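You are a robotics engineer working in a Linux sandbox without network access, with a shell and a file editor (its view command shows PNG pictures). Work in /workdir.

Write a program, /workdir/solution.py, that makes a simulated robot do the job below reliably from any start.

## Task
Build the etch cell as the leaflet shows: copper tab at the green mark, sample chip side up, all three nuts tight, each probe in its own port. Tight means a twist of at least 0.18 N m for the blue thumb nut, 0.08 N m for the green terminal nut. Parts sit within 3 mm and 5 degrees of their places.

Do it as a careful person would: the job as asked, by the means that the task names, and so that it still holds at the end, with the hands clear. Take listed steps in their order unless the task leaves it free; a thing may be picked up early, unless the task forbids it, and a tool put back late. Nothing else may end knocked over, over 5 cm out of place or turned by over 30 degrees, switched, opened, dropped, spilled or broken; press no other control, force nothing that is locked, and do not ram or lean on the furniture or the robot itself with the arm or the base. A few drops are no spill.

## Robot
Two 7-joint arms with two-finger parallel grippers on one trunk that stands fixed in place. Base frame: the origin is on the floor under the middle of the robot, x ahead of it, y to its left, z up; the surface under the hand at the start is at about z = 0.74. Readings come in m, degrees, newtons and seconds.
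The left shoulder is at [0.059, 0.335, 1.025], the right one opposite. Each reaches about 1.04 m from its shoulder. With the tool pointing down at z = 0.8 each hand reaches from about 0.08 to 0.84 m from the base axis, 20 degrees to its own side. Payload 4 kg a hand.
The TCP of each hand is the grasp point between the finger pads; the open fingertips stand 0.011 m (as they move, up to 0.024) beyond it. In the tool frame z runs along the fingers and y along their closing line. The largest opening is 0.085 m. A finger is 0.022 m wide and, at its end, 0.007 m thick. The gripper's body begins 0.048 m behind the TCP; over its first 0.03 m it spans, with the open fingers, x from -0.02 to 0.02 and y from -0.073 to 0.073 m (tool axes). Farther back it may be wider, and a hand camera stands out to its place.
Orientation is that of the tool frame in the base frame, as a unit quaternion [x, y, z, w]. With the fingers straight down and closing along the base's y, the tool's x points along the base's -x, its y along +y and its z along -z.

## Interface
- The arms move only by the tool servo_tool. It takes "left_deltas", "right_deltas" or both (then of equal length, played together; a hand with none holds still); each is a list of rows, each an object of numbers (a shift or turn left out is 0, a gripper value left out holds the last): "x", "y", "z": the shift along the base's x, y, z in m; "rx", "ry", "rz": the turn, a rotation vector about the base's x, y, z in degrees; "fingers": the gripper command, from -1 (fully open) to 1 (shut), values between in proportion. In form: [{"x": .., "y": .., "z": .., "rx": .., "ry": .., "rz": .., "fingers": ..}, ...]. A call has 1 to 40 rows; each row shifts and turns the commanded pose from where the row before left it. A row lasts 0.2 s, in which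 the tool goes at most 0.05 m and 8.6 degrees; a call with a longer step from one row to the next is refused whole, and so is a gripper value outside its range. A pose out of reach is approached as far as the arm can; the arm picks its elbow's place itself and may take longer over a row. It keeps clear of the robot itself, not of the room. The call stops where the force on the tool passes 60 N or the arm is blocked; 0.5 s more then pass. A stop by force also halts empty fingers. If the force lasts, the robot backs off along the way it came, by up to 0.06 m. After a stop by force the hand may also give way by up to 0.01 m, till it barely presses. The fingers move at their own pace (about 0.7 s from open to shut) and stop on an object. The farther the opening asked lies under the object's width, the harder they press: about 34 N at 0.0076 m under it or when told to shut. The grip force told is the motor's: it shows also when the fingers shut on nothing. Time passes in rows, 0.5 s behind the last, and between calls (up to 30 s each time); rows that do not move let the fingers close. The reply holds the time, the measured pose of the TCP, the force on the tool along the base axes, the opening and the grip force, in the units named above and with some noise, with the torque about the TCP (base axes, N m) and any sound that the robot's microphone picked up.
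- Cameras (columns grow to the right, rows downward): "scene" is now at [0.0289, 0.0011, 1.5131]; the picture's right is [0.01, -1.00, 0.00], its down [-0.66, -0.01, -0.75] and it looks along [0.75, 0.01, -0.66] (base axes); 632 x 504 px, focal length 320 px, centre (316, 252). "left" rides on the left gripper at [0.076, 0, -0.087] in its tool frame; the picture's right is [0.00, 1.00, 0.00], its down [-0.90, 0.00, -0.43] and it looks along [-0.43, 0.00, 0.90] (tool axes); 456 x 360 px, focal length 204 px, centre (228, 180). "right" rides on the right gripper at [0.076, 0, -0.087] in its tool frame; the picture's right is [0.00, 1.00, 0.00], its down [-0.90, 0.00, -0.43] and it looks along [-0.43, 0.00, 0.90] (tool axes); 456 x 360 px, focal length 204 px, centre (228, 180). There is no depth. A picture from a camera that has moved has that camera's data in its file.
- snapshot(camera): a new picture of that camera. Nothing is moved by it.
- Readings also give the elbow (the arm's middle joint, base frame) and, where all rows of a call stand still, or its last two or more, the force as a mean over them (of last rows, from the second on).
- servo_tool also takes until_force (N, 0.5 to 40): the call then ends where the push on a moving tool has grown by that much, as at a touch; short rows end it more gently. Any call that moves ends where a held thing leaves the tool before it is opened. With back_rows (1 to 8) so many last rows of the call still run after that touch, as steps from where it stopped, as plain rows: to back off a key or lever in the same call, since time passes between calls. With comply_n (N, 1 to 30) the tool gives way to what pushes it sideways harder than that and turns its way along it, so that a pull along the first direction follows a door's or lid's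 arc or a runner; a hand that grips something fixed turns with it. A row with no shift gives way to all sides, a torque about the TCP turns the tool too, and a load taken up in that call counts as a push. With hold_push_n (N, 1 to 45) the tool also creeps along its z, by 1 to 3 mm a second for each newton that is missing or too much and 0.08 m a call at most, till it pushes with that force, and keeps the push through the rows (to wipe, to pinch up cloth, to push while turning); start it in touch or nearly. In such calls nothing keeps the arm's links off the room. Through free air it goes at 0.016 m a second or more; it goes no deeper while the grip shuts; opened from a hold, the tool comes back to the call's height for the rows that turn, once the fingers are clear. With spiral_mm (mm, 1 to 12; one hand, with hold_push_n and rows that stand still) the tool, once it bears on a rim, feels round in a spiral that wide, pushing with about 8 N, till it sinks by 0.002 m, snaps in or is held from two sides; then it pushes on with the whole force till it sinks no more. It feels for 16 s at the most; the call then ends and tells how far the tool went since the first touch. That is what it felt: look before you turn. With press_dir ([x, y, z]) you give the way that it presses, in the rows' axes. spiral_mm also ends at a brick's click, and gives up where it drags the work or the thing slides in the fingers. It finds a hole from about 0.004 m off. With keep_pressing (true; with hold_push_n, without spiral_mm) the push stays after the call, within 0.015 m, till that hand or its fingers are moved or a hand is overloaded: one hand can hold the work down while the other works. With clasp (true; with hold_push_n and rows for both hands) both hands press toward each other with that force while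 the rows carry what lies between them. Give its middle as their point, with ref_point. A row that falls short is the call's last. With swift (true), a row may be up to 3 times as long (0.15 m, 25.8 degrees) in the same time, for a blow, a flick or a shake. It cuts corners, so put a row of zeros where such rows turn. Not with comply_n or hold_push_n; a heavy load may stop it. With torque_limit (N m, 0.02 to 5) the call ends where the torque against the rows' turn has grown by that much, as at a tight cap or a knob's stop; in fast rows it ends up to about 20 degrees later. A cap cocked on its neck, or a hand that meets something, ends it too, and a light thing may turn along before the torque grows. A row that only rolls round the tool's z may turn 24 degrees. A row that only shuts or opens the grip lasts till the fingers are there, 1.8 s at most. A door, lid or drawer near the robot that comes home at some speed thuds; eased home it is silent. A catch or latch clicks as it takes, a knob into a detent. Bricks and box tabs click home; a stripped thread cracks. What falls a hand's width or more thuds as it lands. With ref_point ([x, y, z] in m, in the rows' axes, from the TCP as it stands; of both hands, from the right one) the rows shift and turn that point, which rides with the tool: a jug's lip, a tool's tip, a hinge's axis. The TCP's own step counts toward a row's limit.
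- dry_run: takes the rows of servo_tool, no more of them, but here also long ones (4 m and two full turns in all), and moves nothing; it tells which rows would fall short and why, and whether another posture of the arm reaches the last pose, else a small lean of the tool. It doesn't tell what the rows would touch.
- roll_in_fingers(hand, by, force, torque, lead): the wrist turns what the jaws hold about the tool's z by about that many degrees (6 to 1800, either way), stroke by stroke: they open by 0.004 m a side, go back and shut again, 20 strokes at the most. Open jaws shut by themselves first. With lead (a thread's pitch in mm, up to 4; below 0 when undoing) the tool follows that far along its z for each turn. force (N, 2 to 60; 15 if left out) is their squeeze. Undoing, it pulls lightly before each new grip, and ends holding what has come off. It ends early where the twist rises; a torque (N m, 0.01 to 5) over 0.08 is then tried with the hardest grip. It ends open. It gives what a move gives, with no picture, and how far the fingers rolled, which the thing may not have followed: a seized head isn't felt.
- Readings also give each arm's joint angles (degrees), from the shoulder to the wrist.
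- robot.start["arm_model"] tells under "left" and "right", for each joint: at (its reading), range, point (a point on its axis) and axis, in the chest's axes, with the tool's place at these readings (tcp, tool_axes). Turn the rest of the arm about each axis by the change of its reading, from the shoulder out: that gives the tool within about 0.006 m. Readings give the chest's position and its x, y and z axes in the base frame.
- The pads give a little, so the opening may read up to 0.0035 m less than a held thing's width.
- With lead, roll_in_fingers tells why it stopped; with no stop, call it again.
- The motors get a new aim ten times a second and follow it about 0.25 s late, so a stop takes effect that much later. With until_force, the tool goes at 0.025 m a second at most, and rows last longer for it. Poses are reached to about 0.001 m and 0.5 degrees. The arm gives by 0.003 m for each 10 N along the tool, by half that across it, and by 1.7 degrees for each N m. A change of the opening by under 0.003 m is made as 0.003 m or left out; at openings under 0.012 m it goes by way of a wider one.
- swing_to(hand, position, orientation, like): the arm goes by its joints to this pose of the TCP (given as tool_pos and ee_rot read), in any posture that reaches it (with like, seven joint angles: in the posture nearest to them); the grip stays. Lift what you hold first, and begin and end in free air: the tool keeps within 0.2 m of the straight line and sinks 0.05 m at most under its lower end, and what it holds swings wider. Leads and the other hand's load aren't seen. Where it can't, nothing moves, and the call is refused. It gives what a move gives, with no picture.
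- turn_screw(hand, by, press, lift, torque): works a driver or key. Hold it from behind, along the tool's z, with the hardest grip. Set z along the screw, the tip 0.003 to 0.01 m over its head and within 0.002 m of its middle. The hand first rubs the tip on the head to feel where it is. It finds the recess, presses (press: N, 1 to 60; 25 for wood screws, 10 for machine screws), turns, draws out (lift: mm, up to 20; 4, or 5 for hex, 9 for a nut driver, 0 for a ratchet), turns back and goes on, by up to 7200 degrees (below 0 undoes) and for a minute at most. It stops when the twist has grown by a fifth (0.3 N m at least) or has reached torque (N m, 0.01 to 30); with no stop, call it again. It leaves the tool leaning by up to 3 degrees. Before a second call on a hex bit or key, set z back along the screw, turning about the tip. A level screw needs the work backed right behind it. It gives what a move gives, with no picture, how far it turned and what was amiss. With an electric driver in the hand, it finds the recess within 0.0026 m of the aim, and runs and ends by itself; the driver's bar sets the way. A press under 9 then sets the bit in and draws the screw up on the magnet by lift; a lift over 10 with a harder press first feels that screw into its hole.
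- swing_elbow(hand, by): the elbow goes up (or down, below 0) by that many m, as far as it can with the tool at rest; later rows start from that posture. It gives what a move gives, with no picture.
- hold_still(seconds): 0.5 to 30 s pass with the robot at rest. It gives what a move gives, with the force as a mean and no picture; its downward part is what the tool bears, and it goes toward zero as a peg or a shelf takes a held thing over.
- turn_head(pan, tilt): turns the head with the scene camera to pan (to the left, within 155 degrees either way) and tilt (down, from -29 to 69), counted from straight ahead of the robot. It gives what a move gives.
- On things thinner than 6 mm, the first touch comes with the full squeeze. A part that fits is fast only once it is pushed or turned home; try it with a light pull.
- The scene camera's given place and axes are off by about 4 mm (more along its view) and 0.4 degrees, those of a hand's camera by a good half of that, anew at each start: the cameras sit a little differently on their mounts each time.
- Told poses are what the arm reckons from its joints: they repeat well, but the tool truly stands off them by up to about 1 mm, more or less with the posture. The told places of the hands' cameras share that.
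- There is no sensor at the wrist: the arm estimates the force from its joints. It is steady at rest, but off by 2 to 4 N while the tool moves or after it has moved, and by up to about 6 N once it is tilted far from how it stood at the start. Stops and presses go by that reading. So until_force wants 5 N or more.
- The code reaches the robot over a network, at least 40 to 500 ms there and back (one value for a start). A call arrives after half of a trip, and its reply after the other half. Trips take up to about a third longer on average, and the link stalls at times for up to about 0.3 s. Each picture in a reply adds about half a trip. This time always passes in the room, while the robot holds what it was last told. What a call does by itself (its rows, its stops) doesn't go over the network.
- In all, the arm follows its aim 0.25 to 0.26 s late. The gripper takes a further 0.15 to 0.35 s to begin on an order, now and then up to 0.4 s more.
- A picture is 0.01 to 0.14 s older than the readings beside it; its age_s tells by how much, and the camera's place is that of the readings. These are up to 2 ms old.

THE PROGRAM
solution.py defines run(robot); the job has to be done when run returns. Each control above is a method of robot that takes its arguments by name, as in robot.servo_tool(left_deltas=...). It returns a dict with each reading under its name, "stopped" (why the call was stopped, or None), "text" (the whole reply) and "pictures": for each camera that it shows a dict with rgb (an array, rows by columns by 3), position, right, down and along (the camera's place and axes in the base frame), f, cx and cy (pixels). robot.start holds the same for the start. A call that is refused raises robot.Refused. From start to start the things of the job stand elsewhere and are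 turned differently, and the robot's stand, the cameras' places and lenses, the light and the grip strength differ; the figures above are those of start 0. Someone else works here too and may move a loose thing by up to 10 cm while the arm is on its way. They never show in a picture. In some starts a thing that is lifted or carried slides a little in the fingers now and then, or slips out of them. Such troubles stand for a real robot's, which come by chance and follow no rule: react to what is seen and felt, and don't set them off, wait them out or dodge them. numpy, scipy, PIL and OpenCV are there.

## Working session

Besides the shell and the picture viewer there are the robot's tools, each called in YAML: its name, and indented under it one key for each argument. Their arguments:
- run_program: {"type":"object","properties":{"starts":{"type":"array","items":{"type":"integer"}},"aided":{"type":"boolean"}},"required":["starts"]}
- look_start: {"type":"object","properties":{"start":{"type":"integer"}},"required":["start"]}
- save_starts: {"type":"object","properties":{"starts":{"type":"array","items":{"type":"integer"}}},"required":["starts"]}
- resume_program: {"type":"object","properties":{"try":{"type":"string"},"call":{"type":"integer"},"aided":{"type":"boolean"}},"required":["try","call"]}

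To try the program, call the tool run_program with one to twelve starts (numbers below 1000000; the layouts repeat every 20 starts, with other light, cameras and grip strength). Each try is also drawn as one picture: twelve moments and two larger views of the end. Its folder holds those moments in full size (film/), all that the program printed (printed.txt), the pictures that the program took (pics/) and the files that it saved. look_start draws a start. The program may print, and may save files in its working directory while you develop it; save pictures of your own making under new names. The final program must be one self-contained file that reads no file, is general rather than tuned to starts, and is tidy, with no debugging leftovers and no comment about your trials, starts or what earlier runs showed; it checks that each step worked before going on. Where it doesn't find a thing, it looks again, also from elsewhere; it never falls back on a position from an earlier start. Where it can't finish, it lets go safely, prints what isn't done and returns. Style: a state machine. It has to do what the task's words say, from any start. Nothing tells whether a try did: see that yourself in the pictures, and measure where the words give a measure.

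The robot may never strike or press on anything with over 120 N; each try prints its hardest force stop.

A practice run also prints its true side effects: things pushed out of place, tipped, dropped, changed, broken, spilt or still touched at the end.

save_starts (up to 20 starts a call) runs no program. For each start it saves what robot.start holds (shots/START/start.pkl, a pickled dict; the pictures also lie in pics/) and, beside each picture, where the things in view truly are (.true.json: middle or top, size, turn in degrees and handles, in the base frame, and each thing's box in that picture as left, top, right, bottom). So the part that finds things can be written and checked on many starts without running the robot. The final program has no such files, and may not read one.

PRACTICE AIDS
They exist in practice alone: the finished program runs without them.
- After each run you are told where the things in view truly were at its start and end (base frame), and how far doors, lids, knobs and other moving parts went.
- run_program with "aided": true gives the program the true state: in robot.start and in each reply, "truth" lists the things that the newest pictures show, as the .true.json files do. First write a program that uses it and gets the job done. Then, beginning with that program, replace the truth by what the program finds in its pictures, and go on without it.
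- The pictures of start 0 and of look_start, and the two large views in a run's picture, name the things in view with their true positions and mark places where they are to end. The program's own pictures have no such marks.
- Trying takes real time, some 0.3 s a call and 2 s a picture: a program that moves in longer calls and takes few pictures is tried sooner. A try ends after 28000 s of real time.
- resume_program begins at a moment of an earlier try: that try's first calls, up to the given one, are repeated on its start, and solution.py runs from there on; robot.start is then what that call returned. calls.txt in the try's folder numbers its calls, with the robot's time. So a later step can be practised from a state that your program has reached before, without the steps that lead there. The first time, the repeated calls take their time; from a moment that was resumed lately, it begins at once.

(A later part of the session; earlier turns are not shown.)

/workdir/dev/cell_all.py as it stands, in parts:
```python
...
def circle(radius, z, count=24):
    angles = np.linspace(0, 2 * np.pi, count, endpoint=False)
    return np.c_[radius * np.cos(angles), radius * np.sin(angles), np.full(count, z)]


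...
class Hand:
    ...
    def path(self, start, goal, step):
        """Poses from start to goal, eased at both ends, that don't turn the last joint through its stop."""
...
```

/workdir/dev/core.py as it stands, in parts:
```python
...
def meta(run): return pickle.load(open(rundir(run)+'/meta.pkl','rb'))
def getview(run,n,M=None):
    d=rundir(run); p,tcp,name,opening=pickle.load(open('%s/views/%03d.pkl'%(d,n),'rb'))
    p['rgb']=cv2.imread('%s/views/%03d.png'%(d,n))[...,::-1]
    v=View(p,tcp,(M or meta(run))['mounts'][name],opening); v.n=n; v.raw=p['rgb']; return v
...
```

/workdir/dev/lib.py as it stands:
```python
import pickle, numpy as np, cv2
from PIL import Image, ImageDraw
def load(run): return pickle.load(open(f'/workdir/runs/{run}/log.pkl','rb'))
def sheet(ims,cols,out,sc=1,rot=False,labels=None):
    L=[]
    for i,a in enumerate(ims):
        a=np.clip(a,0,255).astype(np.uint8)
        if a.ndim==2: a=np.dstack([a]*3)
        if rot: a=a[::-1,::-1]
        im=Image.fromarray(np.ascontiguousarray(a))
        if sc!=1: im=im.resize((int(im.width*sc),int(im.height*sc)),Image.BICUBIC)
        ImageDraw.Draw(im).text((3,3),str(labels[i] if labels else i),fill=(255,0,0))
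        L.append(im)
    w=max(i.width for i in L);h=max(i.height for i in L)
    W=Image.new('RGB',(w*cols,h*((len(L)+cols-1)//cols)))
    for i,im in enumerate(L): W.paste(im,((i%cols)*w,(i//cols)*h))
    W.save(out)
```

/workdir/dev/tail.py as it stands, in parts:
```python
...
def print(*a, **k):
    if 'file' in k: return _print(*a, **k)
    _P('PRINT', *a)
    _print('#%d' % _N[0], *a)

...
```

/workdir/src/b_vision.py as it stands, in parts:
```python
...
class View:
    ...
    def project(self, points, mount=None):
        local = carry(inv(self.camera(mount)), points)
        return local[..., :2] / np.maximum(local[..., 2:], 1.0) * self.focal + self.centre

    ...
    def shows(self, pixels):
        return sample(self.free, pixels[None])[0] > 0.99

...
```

View /workdir/runs/027_start98/film.png

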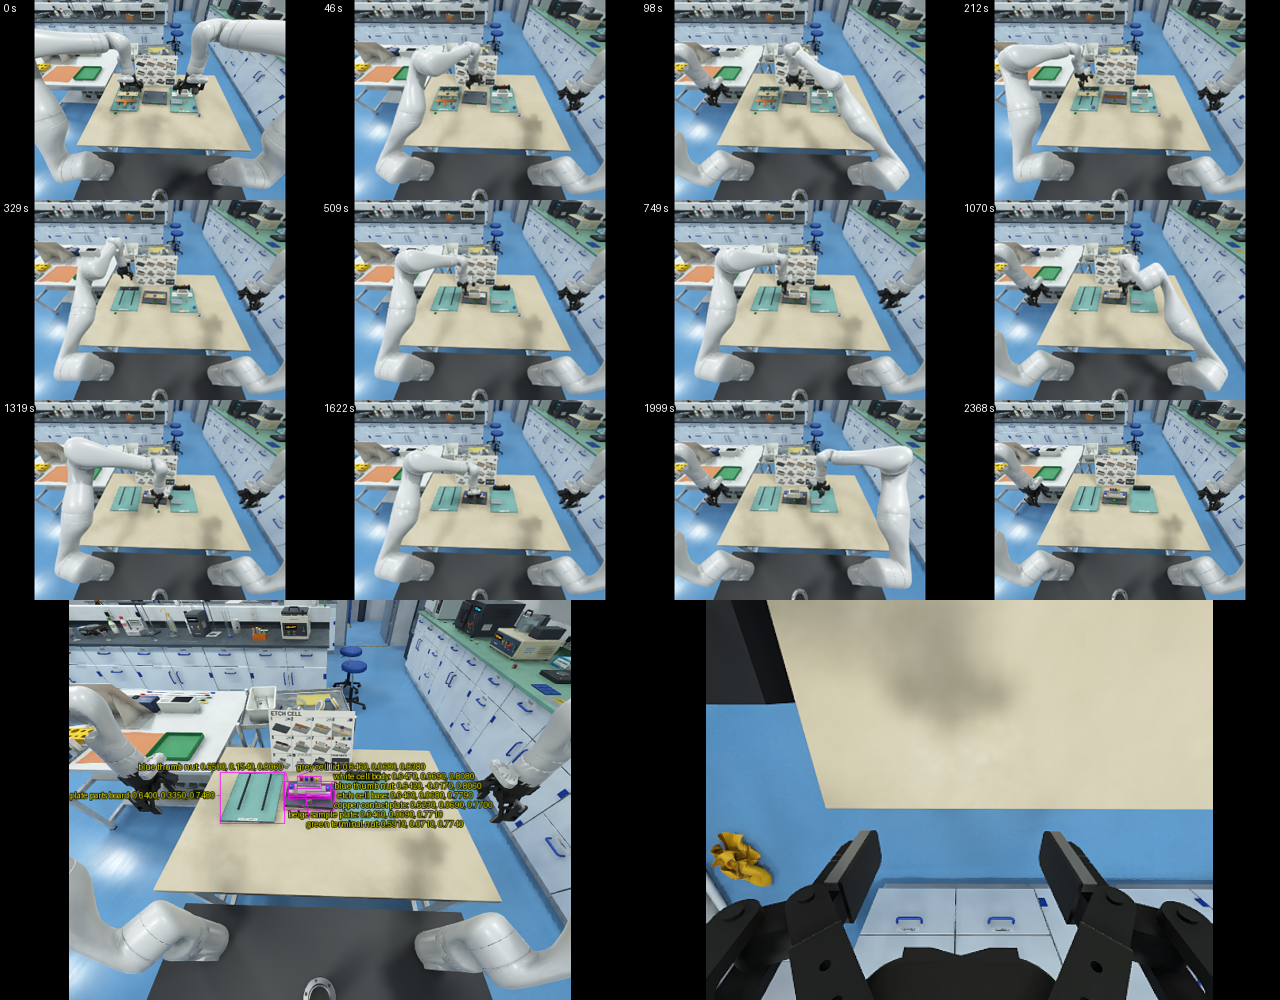

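```bash
cd /workdir; ls runs/027_start98 runs/027_start98/film; ls runs/027_start98/pics | tail -30; tail -30 runs/027_start98/calls.txt | cut -c1-200
```

```text
runs/027_start98:
calls.txt
film
film.png
pics
printed.txt
solution.py

runs/027_start98/film:
00_0s.png
01_46s.png
02_98s.png
03_212s.png
04_329s.png
05_509s.png
06_749s.png
07_1070s.png
08_1319s.png
09_1622s.png
10_1999s.png
11_2368s.png
937_right.json
937_right.png
942_right.json
942_right.png
949_right.json
949_right.png
952_right.json
952_right.png
955_right.json
955_right.png
958_right.json
958_right.png
967_right.json
967_right.png
970_right.json
970_right.png
974_right.json
974_right.png
977_right.json
977_right.png
982_right.json
982_right.png
988_right.json
988_right.png
991_right.json
991_right.png
994_right.json
994_right.png
997_right.json
997_right.png
938 2311.3 s servo_tool
939 2313.7 s servo_tool
940 2314.9 s hold_still
941 2315.1 s snapshot
942 2319.5 s servo_tool
943 2320.7 s hold_still
944 2320.9 s snapshot
945 2322.1 s servo_tool
946 2326.2 s servo_tool
947 2327.4 s hold_still
948 2327.7 s snapshot
949 2331.9 s servo_tool
950 2333.1 s hold_still
951 2333.3 s snapshot
952 2338.8 s swing_to
953 2339.7 s servo_tool
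954 2344.4 s servo_tool
955 2345.7 s hold_still
956 2345.9 s snapshot
957 2350.1 s servo_tool
958 2351.4 s hold_still
959 2351.6 s snapshot
960 2352.7 s servo_tool
961 2356.8 s servo_tool
962 2358.1 s hold_still
963 2358.3 s snapshot
964 2362.6 s servo_tool
965 2363.8 s hold_still
966 2364.0 s snapshot
967 2368.1 s swing_to
```

```bash
cd /workdir; ls runs/027_start98/pics/*.png | tail -9; python3 - <<'E'
import cv2,numpy as np,glob
fs=sorted(glob.glob('/workdir/runs/027_start98/pics/*.png'),key=lambda f:int(f.split('/')[-1].split('_')[0]))[-6:]
print(fs)
im=[cv2.imread(f) for f in fs]
im=[cv2.resize(i,(456,360)) for i in im]
cv2.imwrite('/workdir/pics/a.png',np.vstack([np.hstack(im[:3]),np.hstack(im[3:])]))
E
cat runs/027_start98/pics/997_right.json | head -c 700
```

```text
runs/027_start98/pics/967_right.png
runs/027_start98/pics/970_right.png
runs/027_start98/pics/974_right.png
runs/027_start98/pics/977_right.png
runs/027_start98/pics/982_right.png
runs/027_start98/pics/988_right.png
runs/027_start98/pics/991_right.png
runs/027_start98/pics/994_right.png
runs/027_start98/pics/997_right.png
['/workdir/runs/027_start98/pics/1013_right.png', '/workdir/runs/027_start98/pics/1016_right.png', '/workdir/runs/027_start98/pics/1022_left.png', '/workdir/runs/027_start98/pics/1025_left.png', '/workdir/runs/027_start98/pics/1029_left.png', '/workdir/runs/027_start98/pics/1032_left.png']
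{"position": [0.6604, 0.1549, 1.0158], "right": [0.9667, -0.256, 0.004], "down": [-0.2524, -0.9504, 0.1819], "along": [-0.0428, -0.1768, -0.9833], "f": 204.3, "cx": 228.0, "cy": 180.0, "age_s": 0.044}
```

View /workdir/pics/a.png

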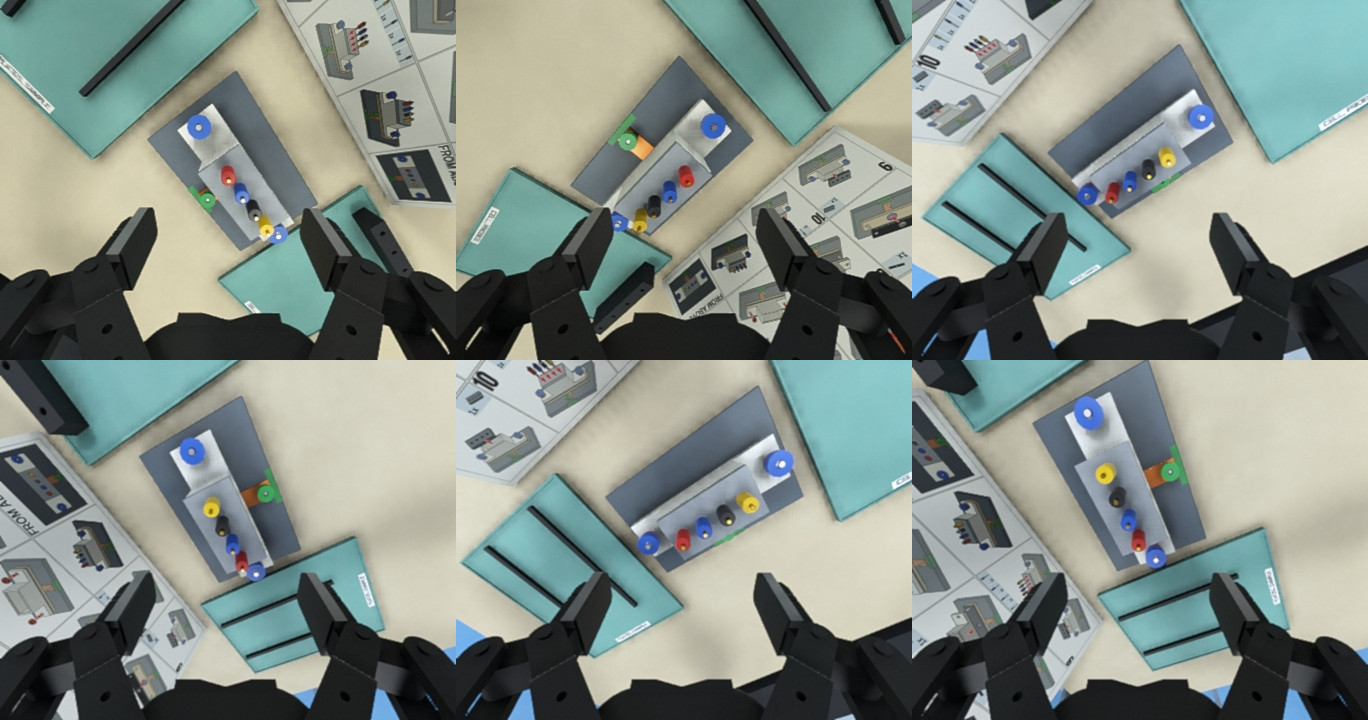

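```bash
cd /workdir/dev; cat ed.py core.py lg.sh land.py show.py; ./lg.sh 026_start156 940 1100 150 | grep -v "^  #" | head -90
```

```text
def sub(p,a,b):
    p='/workdir/src/'+p; s=open(p).read(); assert s.count(a)==1,(p,s.count(a),a); open(p,'w').write(s.replace(a,b))
def span(p,a,b,new):
    p='/workdir/src/'+p; s=open(p).read(); assert s.count(a)==1,(p,s.count(a),a); i=s.index(a); j=s.index(b,i+1); open(p,'w').write(s[:i]+new+s[j:])
import os,glob
os.environ['OMP_NUM_THREADS']='1'
exec(compile(''.join(open(f).read() for f in sorted(glob.glob('/workdir/src/*.py'))),'/workdir/dev/cell_all.py','exec'))
open('/workdir/dev/cell_all.py','w').write(''.join(open(f).read() for f in sorted(glob.glob('/workdir/src/*.py'))))
import pickle,json,time
from lib import sheet,load
np.set_printoptions(precision=2,suppress=True,linewidth=200)
def overlay(view,items,sc=2):
    im=cv2.resize(view.rgb,None,fx=sc,fy=sc,interpolation=cv2.INTER_CUBIC).clip(0,255).astype(np.uint8).copy()
    for kind,pose in items:
        if pose is None: continue
        P=edge_samples(kind)[0] if isinstance(kind,Slab) else kind.hull()
        for u in (view.project(carry(pose,P))+.5)*sc-.5:
            if 0<=u[0]<im.shape[1]-1 and 0<=u[1]<im.shape[0]-1: im[int(round(u[1])),int(round(u[0]))]=(255,0,255)
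    return im
def ps(T): return 'None' if T is None else '[%.1f %.1f %.1f yaw %.1f tilt %.1f]'%(*T[:3,3],yaw_of(T),tilt_of(T))

import sys
def rundir(n): return sorted(glob.glob('/workdir/runs/%03d_*'%n))[0] if isinstance(n,int) else glob.glob('/workdir/runs/'+n+'*')[0]
def meta(run): return pickle.load(open(rundir(run)+'/meta.pkl','rb'))
def getview(run,n,M=None):
    d=rundir(run); p,tcp,name,opening=pickle.load(open('%s/views/%03d.pkl'%(d,n),'rb'))
    p['rgb']=cv2.imread('%s/views/%03d.png'%(d,n))[...,::-1]
    v=View(p,tcp,(M or meta(run))['mounts'][name],opening); v.n=n; v.raw=p['rgb']; return v
KINDS={k.name:k for k in [BASE,PLATE_TRAY,CELL_TRAY,LEAFLET]+[s.kind for s in STEPS]}
#!/bin/bash
# lg.sh RUN from_call to_call : part of the log
f=$(ls -d /workdir/runs/$1* | head -1)/log.txt
awk -v a=$2 -v b=${3:-99999} '{ if (match($0,/^  #[0-9]+/)) n=substr($1,2)+0; if (n>=a && n<=b) print }' $f | grep -v " hold " | sed "s/{'until_force': \([0-9]*\)[.0]*}/u\1/; s/servo //; s/, /,/g; s/ j \[[^]]*\]//; s/the force on the tool changed by as much as was asked.*/force/" | cut -c1-${4:-170}
# land.py BATCH cols half scale start:n:word ... : crop round the true place of the thing (word in its true name), with the last fit drawn
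from core import *
B=sys.argv[1]; half=int(sys.argv[3]); sc=float(sys.argv[4]); ims=[]; lab=[]
TN={'yellow':'yellow probe','heat':'black probe','reference':'blue probe','counter':'red probe','thumb':'blue thumb nut','terminal':'green terminal nut','ring':'orange ring','lid':'grey lid','body':'white cell body','seal':'black seal plate','chip':'purple chip sample','beige':'beige sample plate','copper':'copper plate'}
for a in sys.argv[5:]:
    p=a.split(':'); run='%s_start%s'%(B,p[0]); M=meta(run); n=min(k for k in M['meta'] if k>=int(p[1])); v=getview(run,n,M)
    f=rundir(run)+'/views/%03d.tru'%n
    T=[t for t in (pickle.load(open(f,'rb')) if os.path.exists(f) else []) if p[2] in t['name']]
    fs=[f for f in M['fits'] if n in f[2] and f[1]==TN[p[2]]]; aim=carry(v.tool,(0,0,100))
    t=min(T,key=lambda t:norm((1000*np.array(t['centre'])-aim)[:2])) if T else None
    c=1000*np.array(t['centre']) if t else aim
    f=max(fs,key=lambda f:f[5]-norm(middle_of(KINDS[f[1]],f[4])-c)/60) if fs else None
    print(a,n,t and (t['centre'],t['yaw'],t['tilt']),f and '%s q%.2f mid %s axis %s'%(f[0],f[5],middle_of(KINDS[f[1]],f[4]).round(0),f[4][:3,2]))
    v.rgb=np.float32(v.raw); im=overlay(v,[(KINDS[f[1]],f[4])] if f else [],sc)
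    h=int(half*sc); im=cv2.copyMakeBorder(im,h,h,h,h,0); x,y=np.int32(np.clip(v.project(c),0,(455,359))*sc)
    ims.append(im[y:y+2*h,x:x+2*h]); lab.append('%s:%d'%(p[0],n))
sheet(ims,int(sys.argv[2]),'/workdir/pics/a.png',1,True,lab)
# show.py RUN cols scale n[,crop]... : views with the last fits drawn (rotated 180); crop 'c' = centre half
from core import *
run=sys.argv[1]; run=int(run) if run.isdigit() else run; M=meta(run); ims=[]; sc=float(sys.argv[3])
for a in sys.argv[4:]:
    n=int(a.rstrip('cn')); v=getview(run,n,M); last={}
    for name,k,ns,G,P,q in M['fits']:
        if n in ns and (q>.3 or k not in last): last[k]=P
    v.rgb=np.float32(v.raw)
    if 'c' in a:
        im=overlay(v,[] if 'n' in a else [(KINDS[k],P) for k,P in last.items()],2*sc); h,w=im.shape[:2]; im=im[h//6:h//6+h//2,w//4:w*3//4]
    else: im=overlay(v,[] if 'n' in a else [(KINDS[k],P) for k,P in last.items()],sc)
    ims.append(im)
sheet(ims,int(sys.argv[2]),'/workdir/pics/a.png',1,True,sys.argv[4:])
== PICK black probe call 940 real 1800
    plan right seat grip (-18.37 0.00 -76.37 | 0.0 45.0 0.0) take [551.4 -320.6 773.4 y-102.1 t45.0] leave [634.0 -31.7 878.0 y137.9 t45.0]
    patch black probe [944] q0.83 [536.3 -392.9 756.4 y167.9 t90.0] d(1.37 0.28 2.50 | -0.0 -0.0 -0.0)
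    edge black probe [950] q1.00 [534.9 -399.9 810.1 y-73.6 t89.8] d(0.01 0.05 -3.53 | -0.0 -0.0 -0.0)
    edge black probe [950] q1.00 [535.6 -396.2 809.0 y-99.8 t87.6] d(-1.09 0.04 0.22 | -0.0 2.2 0.0)
    edge black probe [950] q0.32 [535.5 -396.9 809.8 y76.2 t93.1] d(3.68 0.03 -0.46 | -0.0 -3.2 -0.0)
    edge black probe [950] q1.00 [535.6 -396.2 809.0 y-99.9 t87.6] d(-5.10 0.04 0.22 | -0.0 2.2 0.0)
    edge black probe [950] q0.24 [535.7 -395.8 805.2 y-98.3 t88.6] d(3.13 -0.02 0.64 | -0.0 1.2 -0.0)
== ALIGN black probe call 950 real 1814
      heard: thud
DROP black probe [617.8 -102.7 886.4 y149.3 t18.4]
PRINT black probe: the right hand did not get where it was sent: DEV drop
== RECOVER black probe call 952 real 1824
== NEXT_STEP black probe call 952 real 1824
== LOCATE black probe call 952 real 1824
    round black probe [956,959] q0.00 [647.7 -66.1 801.7 y-89.2 t0.0] d(-0.93 -0.26 0.00 | 0.0 0.0 0.0)
    patch black probe [956,959] q-3.10 [647.9 -65.9 800.4 y-89.2 t0.0] d(-0.22 0.26 -1.28 | 0.0 0.0 0.0)
    any black probe [956,959] q-1.06 [683.8 -96.6 790.5 y176.4 t89.0] d(52.65 -5.58 45.39 | -122.5 7.7 124.6)
== SEARCH black probe call 959 real 1834
PRINT black probe: looking for it
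    round black probe [959] q0.04 [759.6 -227.8 750.0 y-90.0 t0.0] d(-0.96 -2.08 0.00 | 0.0 0.0 -0.0)
    patch black probe [959] q-0.06 [751.2 -229.5 743.6 y-90.0 t0.0] d(1.72 -8.41 -6.38 | 0.0 0.0 -0.0)
    round black probe [] q0.00 [761.7 -272.8 750.0 y-90.0 t0.0] d(0.00 0.00 0.00 | 0.0 0.0 -0.0)
    patch black probe [] q0.00 [761.7 -272.8 750.0 y-90.0 t0.0] d(0.00 0.00 0.00 | 0.0 0.0 -0.0)
    round black probe [] q0.00 [761.7 -316.8 750.0 y-90.0 t0.0] d(-0.00 0.00 0.00 | 0.0 0.0 -0.0)
    patch black probe [] q0.00 [761.7 -316.8 750.0 y-90.0 t0.0] d(-0.00 0.00 0.00 | 0.0 0.0 -0.0)
    round black probe [] q0.00 [761.7 -360.8 750.0 y-90.0 t0.0] d(0.00 0.00 0.00 | 0.0 0.0 -0.0)
    patch black probe [] q0.00 [761.7 -360.8 750.0 y-90.0 t0.0] d(0.00 0.00 0.00 | 0.0 0.0 -0.0)
    round black probe [956,959] q0.00 [647.7 -66.1 801.7 y-89.2 t0.0] d(-0.93 -0.26 0.00 | 0.0 0.0 0.0)
    patch black probe [956,959] q-3.10 [647.9 -65.9 800.4 y-89.2 t0.0] d(-0.22 0.26 -1.28 | 0.0 0.0 0.0)
    round black probe [959,956] q0.00 [649.0 -44.1 801.7 y-89.2 t0.0] d(0.10 1.40 0.00 | 0.0 0.0 0.0)
    patch black probe [959,956] q-3.17 [647.7 -43.9 799.7 y-89.2 t0.0] d(-0.17 -1.30 -1.96 | 0.0 0.0 0.0)
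    round black probe [959] q0.00 [649.1 -19.5 801.7 y-89.2 t0.0] d(-1.46 1.76 0.00 | 0.0 0.0 0.0)
    patch black probe [959] q-2.67 [648.3 -20.0 799.2 y-89.2 t0.0] d(0.50 -0.77 -2.47 | 0.0 0.0 0.0)
    round black probe [959] q0.00 [648.1 0.7 801.7 y-89.2 t0.0] d(1.27 1.08 0.00 | 0.0 0.0 0.0)
    patch black probe [959] q-5.24 [647.6 1.2 799.5 y-89.2 t0.0] d(-0.52 -0.46 -2.16 | 0.0 0.0 0.0)
    round black probe [959] q0.04 [759.6 -227.8 750.0 y-90.0 t0.0] d(-0.96 -2.08 0.00 | 0.0 0.0 -0.0)
    patch black probe [959] q-0.06 [751.2 -229.5 743.6 y-90.0 t0.0] d(1.72 -8.41 -6.38 | 0.0 0.0 -0.0)
    any black probe [959] q0.18 [693.3 -161.1 782.5 y-72.6 t86.0] d(-37.14 52.91 83.47 | 43.5 78.1 -48.0)
    round black probe [959] q0.00 [648.1 0.7 801.7 y-89.2 t0.0] d(1.27 1.08 0.00 | 0.0 0.0 0.0)
    patch black probe [959] q-5.24 [647.6 1.2 799.5 y-89.2 t0.0] d(-0.52 -0.46 -2.16 | 0.0 0.0 0.0)
    any black probe [959] q0.45 [579.5 -79.5 876.7 y-89.9 t95.0] d(-35.40 -86.58 177.67 | -70.1 74.6 63.9)
    any black probe [959,956] q-6.57 [557.6 -45.4 747.0 y123.0 t90.3] d(-16.21 53.63 48.00 | 56.8 76.8 -56.6)
    any black probe [956,959] q-0.17 [697.7 -151.2 758.6 y175.5 t86.8] d(57.67 -4.13 59.61 | -118.0 11.8 124.8)
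    any black probe [956] q0.26 [665.7 23.2 838.8 y-46.2 t88.8] d(-33.77 -13.57 139.84 | 39.7 82.2 -40.3)
    any black probe [956] q0.12 [705.4 -115.0 867.1 y89.5 t88.9] d(5.37 -116.95 168.07 | -70.7 67.0 72.0)
    any black probe [956] q0.43 [681.6 -135.4 877.7 y-119.6 t90.6] d(-18.45 -101.08 178.69 | -56.0 77.5 55.6)
    any black probe [959] q0.15 [643.0 -198.9 833.1 y36.2 t88.0] d(-84.00 4.15 99.08 | -19.1 86.5 20.4)
    round black probe [959,956] q0.00 [649.0 -44.1 801.7 y-89.2 t0.0] d(0.10 1.40 0.00 | 0.0 0.0 0.0)
    patch black probe [959,956] q-3.17 [647.7 -43.9 799.7 y-89.2 t0.0] d(-0.17 -1.30 -1.96 | 0.0 0.0 0.0)
    round black probe [959] q0.00 [649.1 -19.5 801.7 y-89.2 t0.0] d(-1.46 1.76 0.00 | 0.0 0.0 0.0)
    patch black probe [959] q-2.67 [648.3 -20.0 799.2 y-89.2 t0.0] d(0.50 -0.77 -2.47 | 0.0 0.0 0.0)
    round black probe [959] q0.00 [648.1 0.7 801.7 y-89.2 t0.0] d(1.27 1.08 0.00 | 0.0 0.0 0.0)
    patch black probe [959] q-5.24 [647.6 1.2 799.5 y-89.2 t0.0] d(-0.52 -0.46 -2.16 | 0.0 0.0 0.0)
    any black probe [959,956] q0.01 [661.0 -38.5 769.3 y-45.1 t97.0] d(33.71 -26.09 35.30 | -109.1 43.3 96.6)
    any black probe [956] q0.30 [614.8 234.9 786.5 y-147.1 t92.2] d(-52.99 -7.57 52.48 | -13.9 91.4 12.4)
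    any black probe [956,959] q-2.26 [658.7 -138.1 796.1 y33.1 t98.7] d(53.04 17.56 62.09 | 126.6 23.7 -109.4)
    any black probe [959,956] q-7.65 [589.4 -39.7 782.9 y-124.0 t87.7] d(18.69 54.02 48.90 | 80.9 58.3 -84.8)
    any black probe [956,959] q-0.50 [688.9 -137.3 772.7 y-1.3 t90.4] d(61.13 -2.14 38.71 | 127.0 1.5 -126.2)
    round black probe [959] q0.00 [648.1 0.7 801.7 y-89.2 t0.0] d(1.27 1.08 0.00 | 0.0 0.0 0.0)
    patch black probe [959] q-5.24 [647.6 1.2 799.5 y-89.2 t0.0] d(-0.52 -0.46 -2.16 | 0.0 0.0 0.0)
    any black probe [956] q0.38 [691.8 -99.3 878.1 y90.5 t87.7] d(12.76 -122.73 144.07 | -65.3 69.1 68.2)
    round black probe [959] q0.00 [649.1 -19.5 801.7 y-89.2 t0.0] d(-1.46 1.76 0.00 | 0.0 0.0 0.0)
    patch black probe [959] q-2.67 [648.3 -20.0 799.2 y-89.2 t0.0] d(0.50 -0.77 -2.47 | 0.0 0.0 0.0)
    round black probe [959] q0.00 [648.1 0.7 801.7 y-89.2 t0.0] d(1.27 1.08 0.00 | 0.0 0.0 0.0)
    patch black probe [959] q-5.24 [647.6 1.2 799.5 y-89.2 t0.0] d(-0.52 -0.46 -2.16 | 0.0 0.0 0.0)
    any black probe [956] q0.37 [692.9 -124.8 892.5 y90.0 t87.0] d(13.37 -118.22 158.49 | -64.1 69.0 67.8)
    any black probe [956,959] q-0.00 [780.9 -106.4 838.9 y85.7 t80.4] d(-11.53 -52.18 44.93 | -52.9 68.0 64.5)
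    any black probe [959] q0.42 [733.9 -199.4 855.8 y-39.8 t92.0] d(12.92 -14.95 61.78 | -107.1 37.5 103.4)
    any black probe [956,959] q-1.31 [766.1 50.2 836.3 y-142.3 t77.7] d(48.78 24.59 42.34 | 98.7 20.7 -121.3)
    any black probe [959,956] q-0.99 [744.8 99.6 832.6 y-137.7 t72.3] d(42.84 29.19 38.63 | 87.9 26.1 -118.8)
    any black probe [956] q0.01 [688.2 201.3 823.9 y-93.5 t72.0] d(10.27 62.25 29.90 | 63.5 49.7 -84.3)
    any black probe [959] q0.73 [580.0 -58.6 882.6 y-91.7 t94.2] d(-9.01 -84.41 88.55 | -71.3 73.1 66.3)
    any black probe [959] q0.00 [664.0 58.6 817.5 y-35.7 t96.5] d(62.13 3.58 23.48 | -120.9 27.6 108.4)
    any black probe [959,956] q-3.28 [535.0 -134.4 840.9 y0.2 t84.4] d(-55.74 -4.72 46.91 | -3.6 84.3 3.2)
    round black probe [956,959] q0.00 [647.7 -66.1 801.7 y-89.2 t0.0] d(-0.93 -0.26 0.00 | 0.0 0.0 0.0)
    patch black probe [956,959] q-3.10 [647.9 -65.9 800.4 y-89.2 t0.0] d(-0.22 0.26 -1.28 | 0.0 0.0 0.0)
    any black probe [956,959] q-0.33 [644.5 -39.1 853.9 y93.8 t93.8] d(-7.51 57.28 59.95 | 66.4 75.5 -61.8)
    any black probe [956] q-228.14 [719.2 -60.5 796.0 y-132.9 t100.2] d(-23.70 -6.45 1.97 | -39.5 94.2 32.6)
    round black probe [966] q0.01 [760.1 -227.6 750.0 y-90.0 t0.0] d(-1.14 -1.55 0.00 | 0.0 0.0 -0.0)
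    patch black probe [966] q-0.05 [753.2 -223.1 749.1 y-90.0 t0.0] d(-4.51 -6.90 -0.89 | 0.0 0.0 -0.0)
    round black probe [969] q0.00 [760.3 -276.2 750.0 y-90.0 t0.0] d(3.48 -1.40 0.00 | 0.0 0.0 -0.0)
    patch black probe [969] q0.23 [751.2 -278.6 743.4 y-90.0 t0.0] d(2.38 -9.05 -6.61 | 0.0 0.0 -0.0)
    round black probe [969,972] q0.00 [760.3 -317.5 750.0 y-90.0 t0.0] d(0.76 -1.38 0.00 | 0.0 0.0 -0.0)
    patch black probe [969,972] q0.01 [748.4 -320.9 741.6 y-90.0 t0.0] d(3.40 -11.89 -8.35 | 0.0 0.0 -0.0)
    round black probe [972] q0.21 [760.4 -363.7 750.0 y-90.0 t0.0] d(2.90 -1.26 0.00 | 0.0 0.0 -0.0)
    patch black probe [972] q0.20 [754.1 -365.0 747.7 y-90.0 t0.0] d(1.37 -6.36 -2.30 | 0.0 0.0 -0.0)
    round black probe [963] q0.00 [647.4 -66.4 801.7 y-89.2 t0.0] d(-0.65 -0.58 0.00 | 0.0 0.0 0.0)
    patch black probe [963] q-4.55 [646.5 -65.3 800.3 y-89.2 t0.0] d(-1.13 -0.85 -1.38 | 0.0 0.0 0.0)
    round black probe [963] q0.00 [651.0 -45.2 801.7 y-89.2 t0.0] d(1.23 3.35 0.00 | 0.0 0.0 0.0)
```

```bash
cd /workdir/dev; cat > bp.py <<'E'
# all views with a fallen, unheld probe (by truth)
from core import *
import re
out=[]
for d in sorted(glob.glob('/workdir/runs/02[3-9]_*')+glob.glob('/workdir/runs/03*_*')):
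    if not os.path.exists(d+'/meta.pkl'): continue
    for f in sorted(glob.glob(d+'/views/*.tru'),key=lambda f:int(os.path.basename(f)[:-4])):
        n=int(os.path.basename(f)[:-4])
        try: T=pickle.load(open(f,'rb')); p,tcp,name,op=pickle.load(open(f[:-3]+'pkl','rb'))
        except Exception: continue
        for t in T:
            if any(w in t['name'] for w in('heat','counter','reference','gas')) and 40<t.get('tilt',0) and norm(1000*np.array(t['centre'])-tcp)>60:
                out.append((os.path.basename(d),n,t['name'].split()[0],1000*np.array(t['centre']),t['yaw'],t['tilt'],op))
pickle.dump(out,open('fallen.pkl','wb'))
from collections import defaultdict
g=defaultdict(list)
for r,n,k,c,y,t,op in out: g[r,k,tuple((c/15).round()*15)].append(n)
for k,v in g.items():
    if k[1]=='black': print(k[0],[int(x) for x in k[2]],v[:14],len(v))
print(T[0])
E
python3 bp.py; cat lib.py | head -40
```

```text
024_start120 [720, -360, 750] [982, 985, 990, 1000, 1003, 1008, 1019, 1022, 1025, 1028, 1033, 1036, 1039, 1042] 39
024_start121 [510, -375, 750] [1062, 1065, 1080, 1083, 1090, 1093, 1096, 1100, 1103, 1109, 1131, 1134, 1137, 1140] 67
024_start125 [705, -180, 750] [1025, 1028, 1032, 1035, 1039, 1042, 1047, 1057, 1060, 1065, 1076, 1079, 1082, 1085] 144
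024_start131 [825, -30, 750] [940, 943, 950, 965, 984, 987, 998, 1001, 1044, 1047, 1052, 1058, 1064, 1067] 52
024_start133 [810, -75, 750] [983, 987, 990, 994, 997, 1002, 1005, 1008, 1011, 1029, 1036, 1039, 1042, 1049] 47
024_start137 [720, -90, 750] [900, 903, 907, 910, 914, 917, 921, 924, 928, 931, 943] 11
024_start137 [720, -105, 750] [1026, 1029, 1032, 1035, 1040, 1043, 1046, 1049, 1053, 1056, 1061, 1071, 1074, 1078] 53
026_start143 [720, -225, 750] [977, 980, 984, 987, 993] 5
026_start146 [645, -285, 750] [1266, 1269, 1273, 1276, 1281] 5
026_start149 [510, -300, 750] [694, 697, 701, 704] 4
026_start149 [480, 15, 750] [727, 730, 735] 3
026_start156 [540, -360, 750] [929, 932, 936, 939, 944] 5
026_start156 [735, -240, 750] [956, 959, 966, 969, 980, 993, 1007, 1010, 1017, 1020, 1024, 1027, 1030, 1078] 46
{'name': 'etch cell base', 'centre': [0.648, -0.033, 0.779], 'size': [0.23, 0.15, 0.078], 'yaw': -89.0, 'tilt': 0, 'foot_top_z': [0.74, 0.818]}
import pickle, numpy as np, cv2
from PIL import Image, ImageDraw
def load(run): return pickle.load(open(f'/workdir/runs/{run}/log.pkl','rb'))
def sheet(ims,cols,out,sc=1,rot=False,labels=None):
    L=[]
    for i,a in enumerate(ims):
        a=np.clip(a,0,255).astype(np.uint8)
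        if a.ndim==2: a=np.dstack([a]*3)
        if rot: a=a[::-1,::-1]
        im=Image.fromarray(np.ascontiguousarray(a))
        if sc!=1: im=im.resize((int(im.width*sc),int(im.height*sc)),Image.BICUBIC)
        ImageDraw.Draw(im).text((3,3),str(labels[i] if labels else i),fill=(255,0,0))
        L.append(im)
    w=max(i.width for i in L);h=max(i.height for i in L)
    W=Image.new('RGB',(w*cols,h*((len(L)+cols-1)//cols)))
    for i,im in enumerate(L): W.paste(im,((i%cols)*w,(i//cols)*h))
    W.save(out)
```

```bash
cd /workdir/dev; cat > bp2.py <<'E'
from core import *
out=pickle.load(open('fallen.pkl','rb'))
from collections import defaultdict
g=defaultdict(list)
for r,n,k,c,y,t,op in out:
    if k=='black' and op>80: g[r,tuple((c/15).round()*15)].append((n,c))
ims=[];lab=[]
for (r,_),v in g.items():
    M=meta(r); L=[]
    for n,c in v:
        vw=getview(r,n,M); 
        if vw.shows(vw.project(c+circle(20,0,8))).all(): L.append((norm(vw.eye-c),n,vw,c))
    L.sort(key=lambda e:e[0])
    if not L: continue
    pick=[L[0],L[len(L)//3],L[2*len(L)//3]]
    for d,n,vw,c in pick:
        h=50;sc=2.2; im=cv2.copyMakeBorder(np.ascontiguousarray(vw.raw),h,h,h,h,0); x,y=np.int32(vw.project(c))
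        ims.append(cv2.resize(im[y:y+2*h,x:x+2*h],None,fx=sc,fy=sc,interpolation=cv2.INTER_CUBIC)); lab.append('%s:%d d%d'%(r[-3:],n,d))
sheet(ims,6,'/workdir/pics/a.png',1,False,lab)
E
python3 bp2.py
```

```text
(no output)
```

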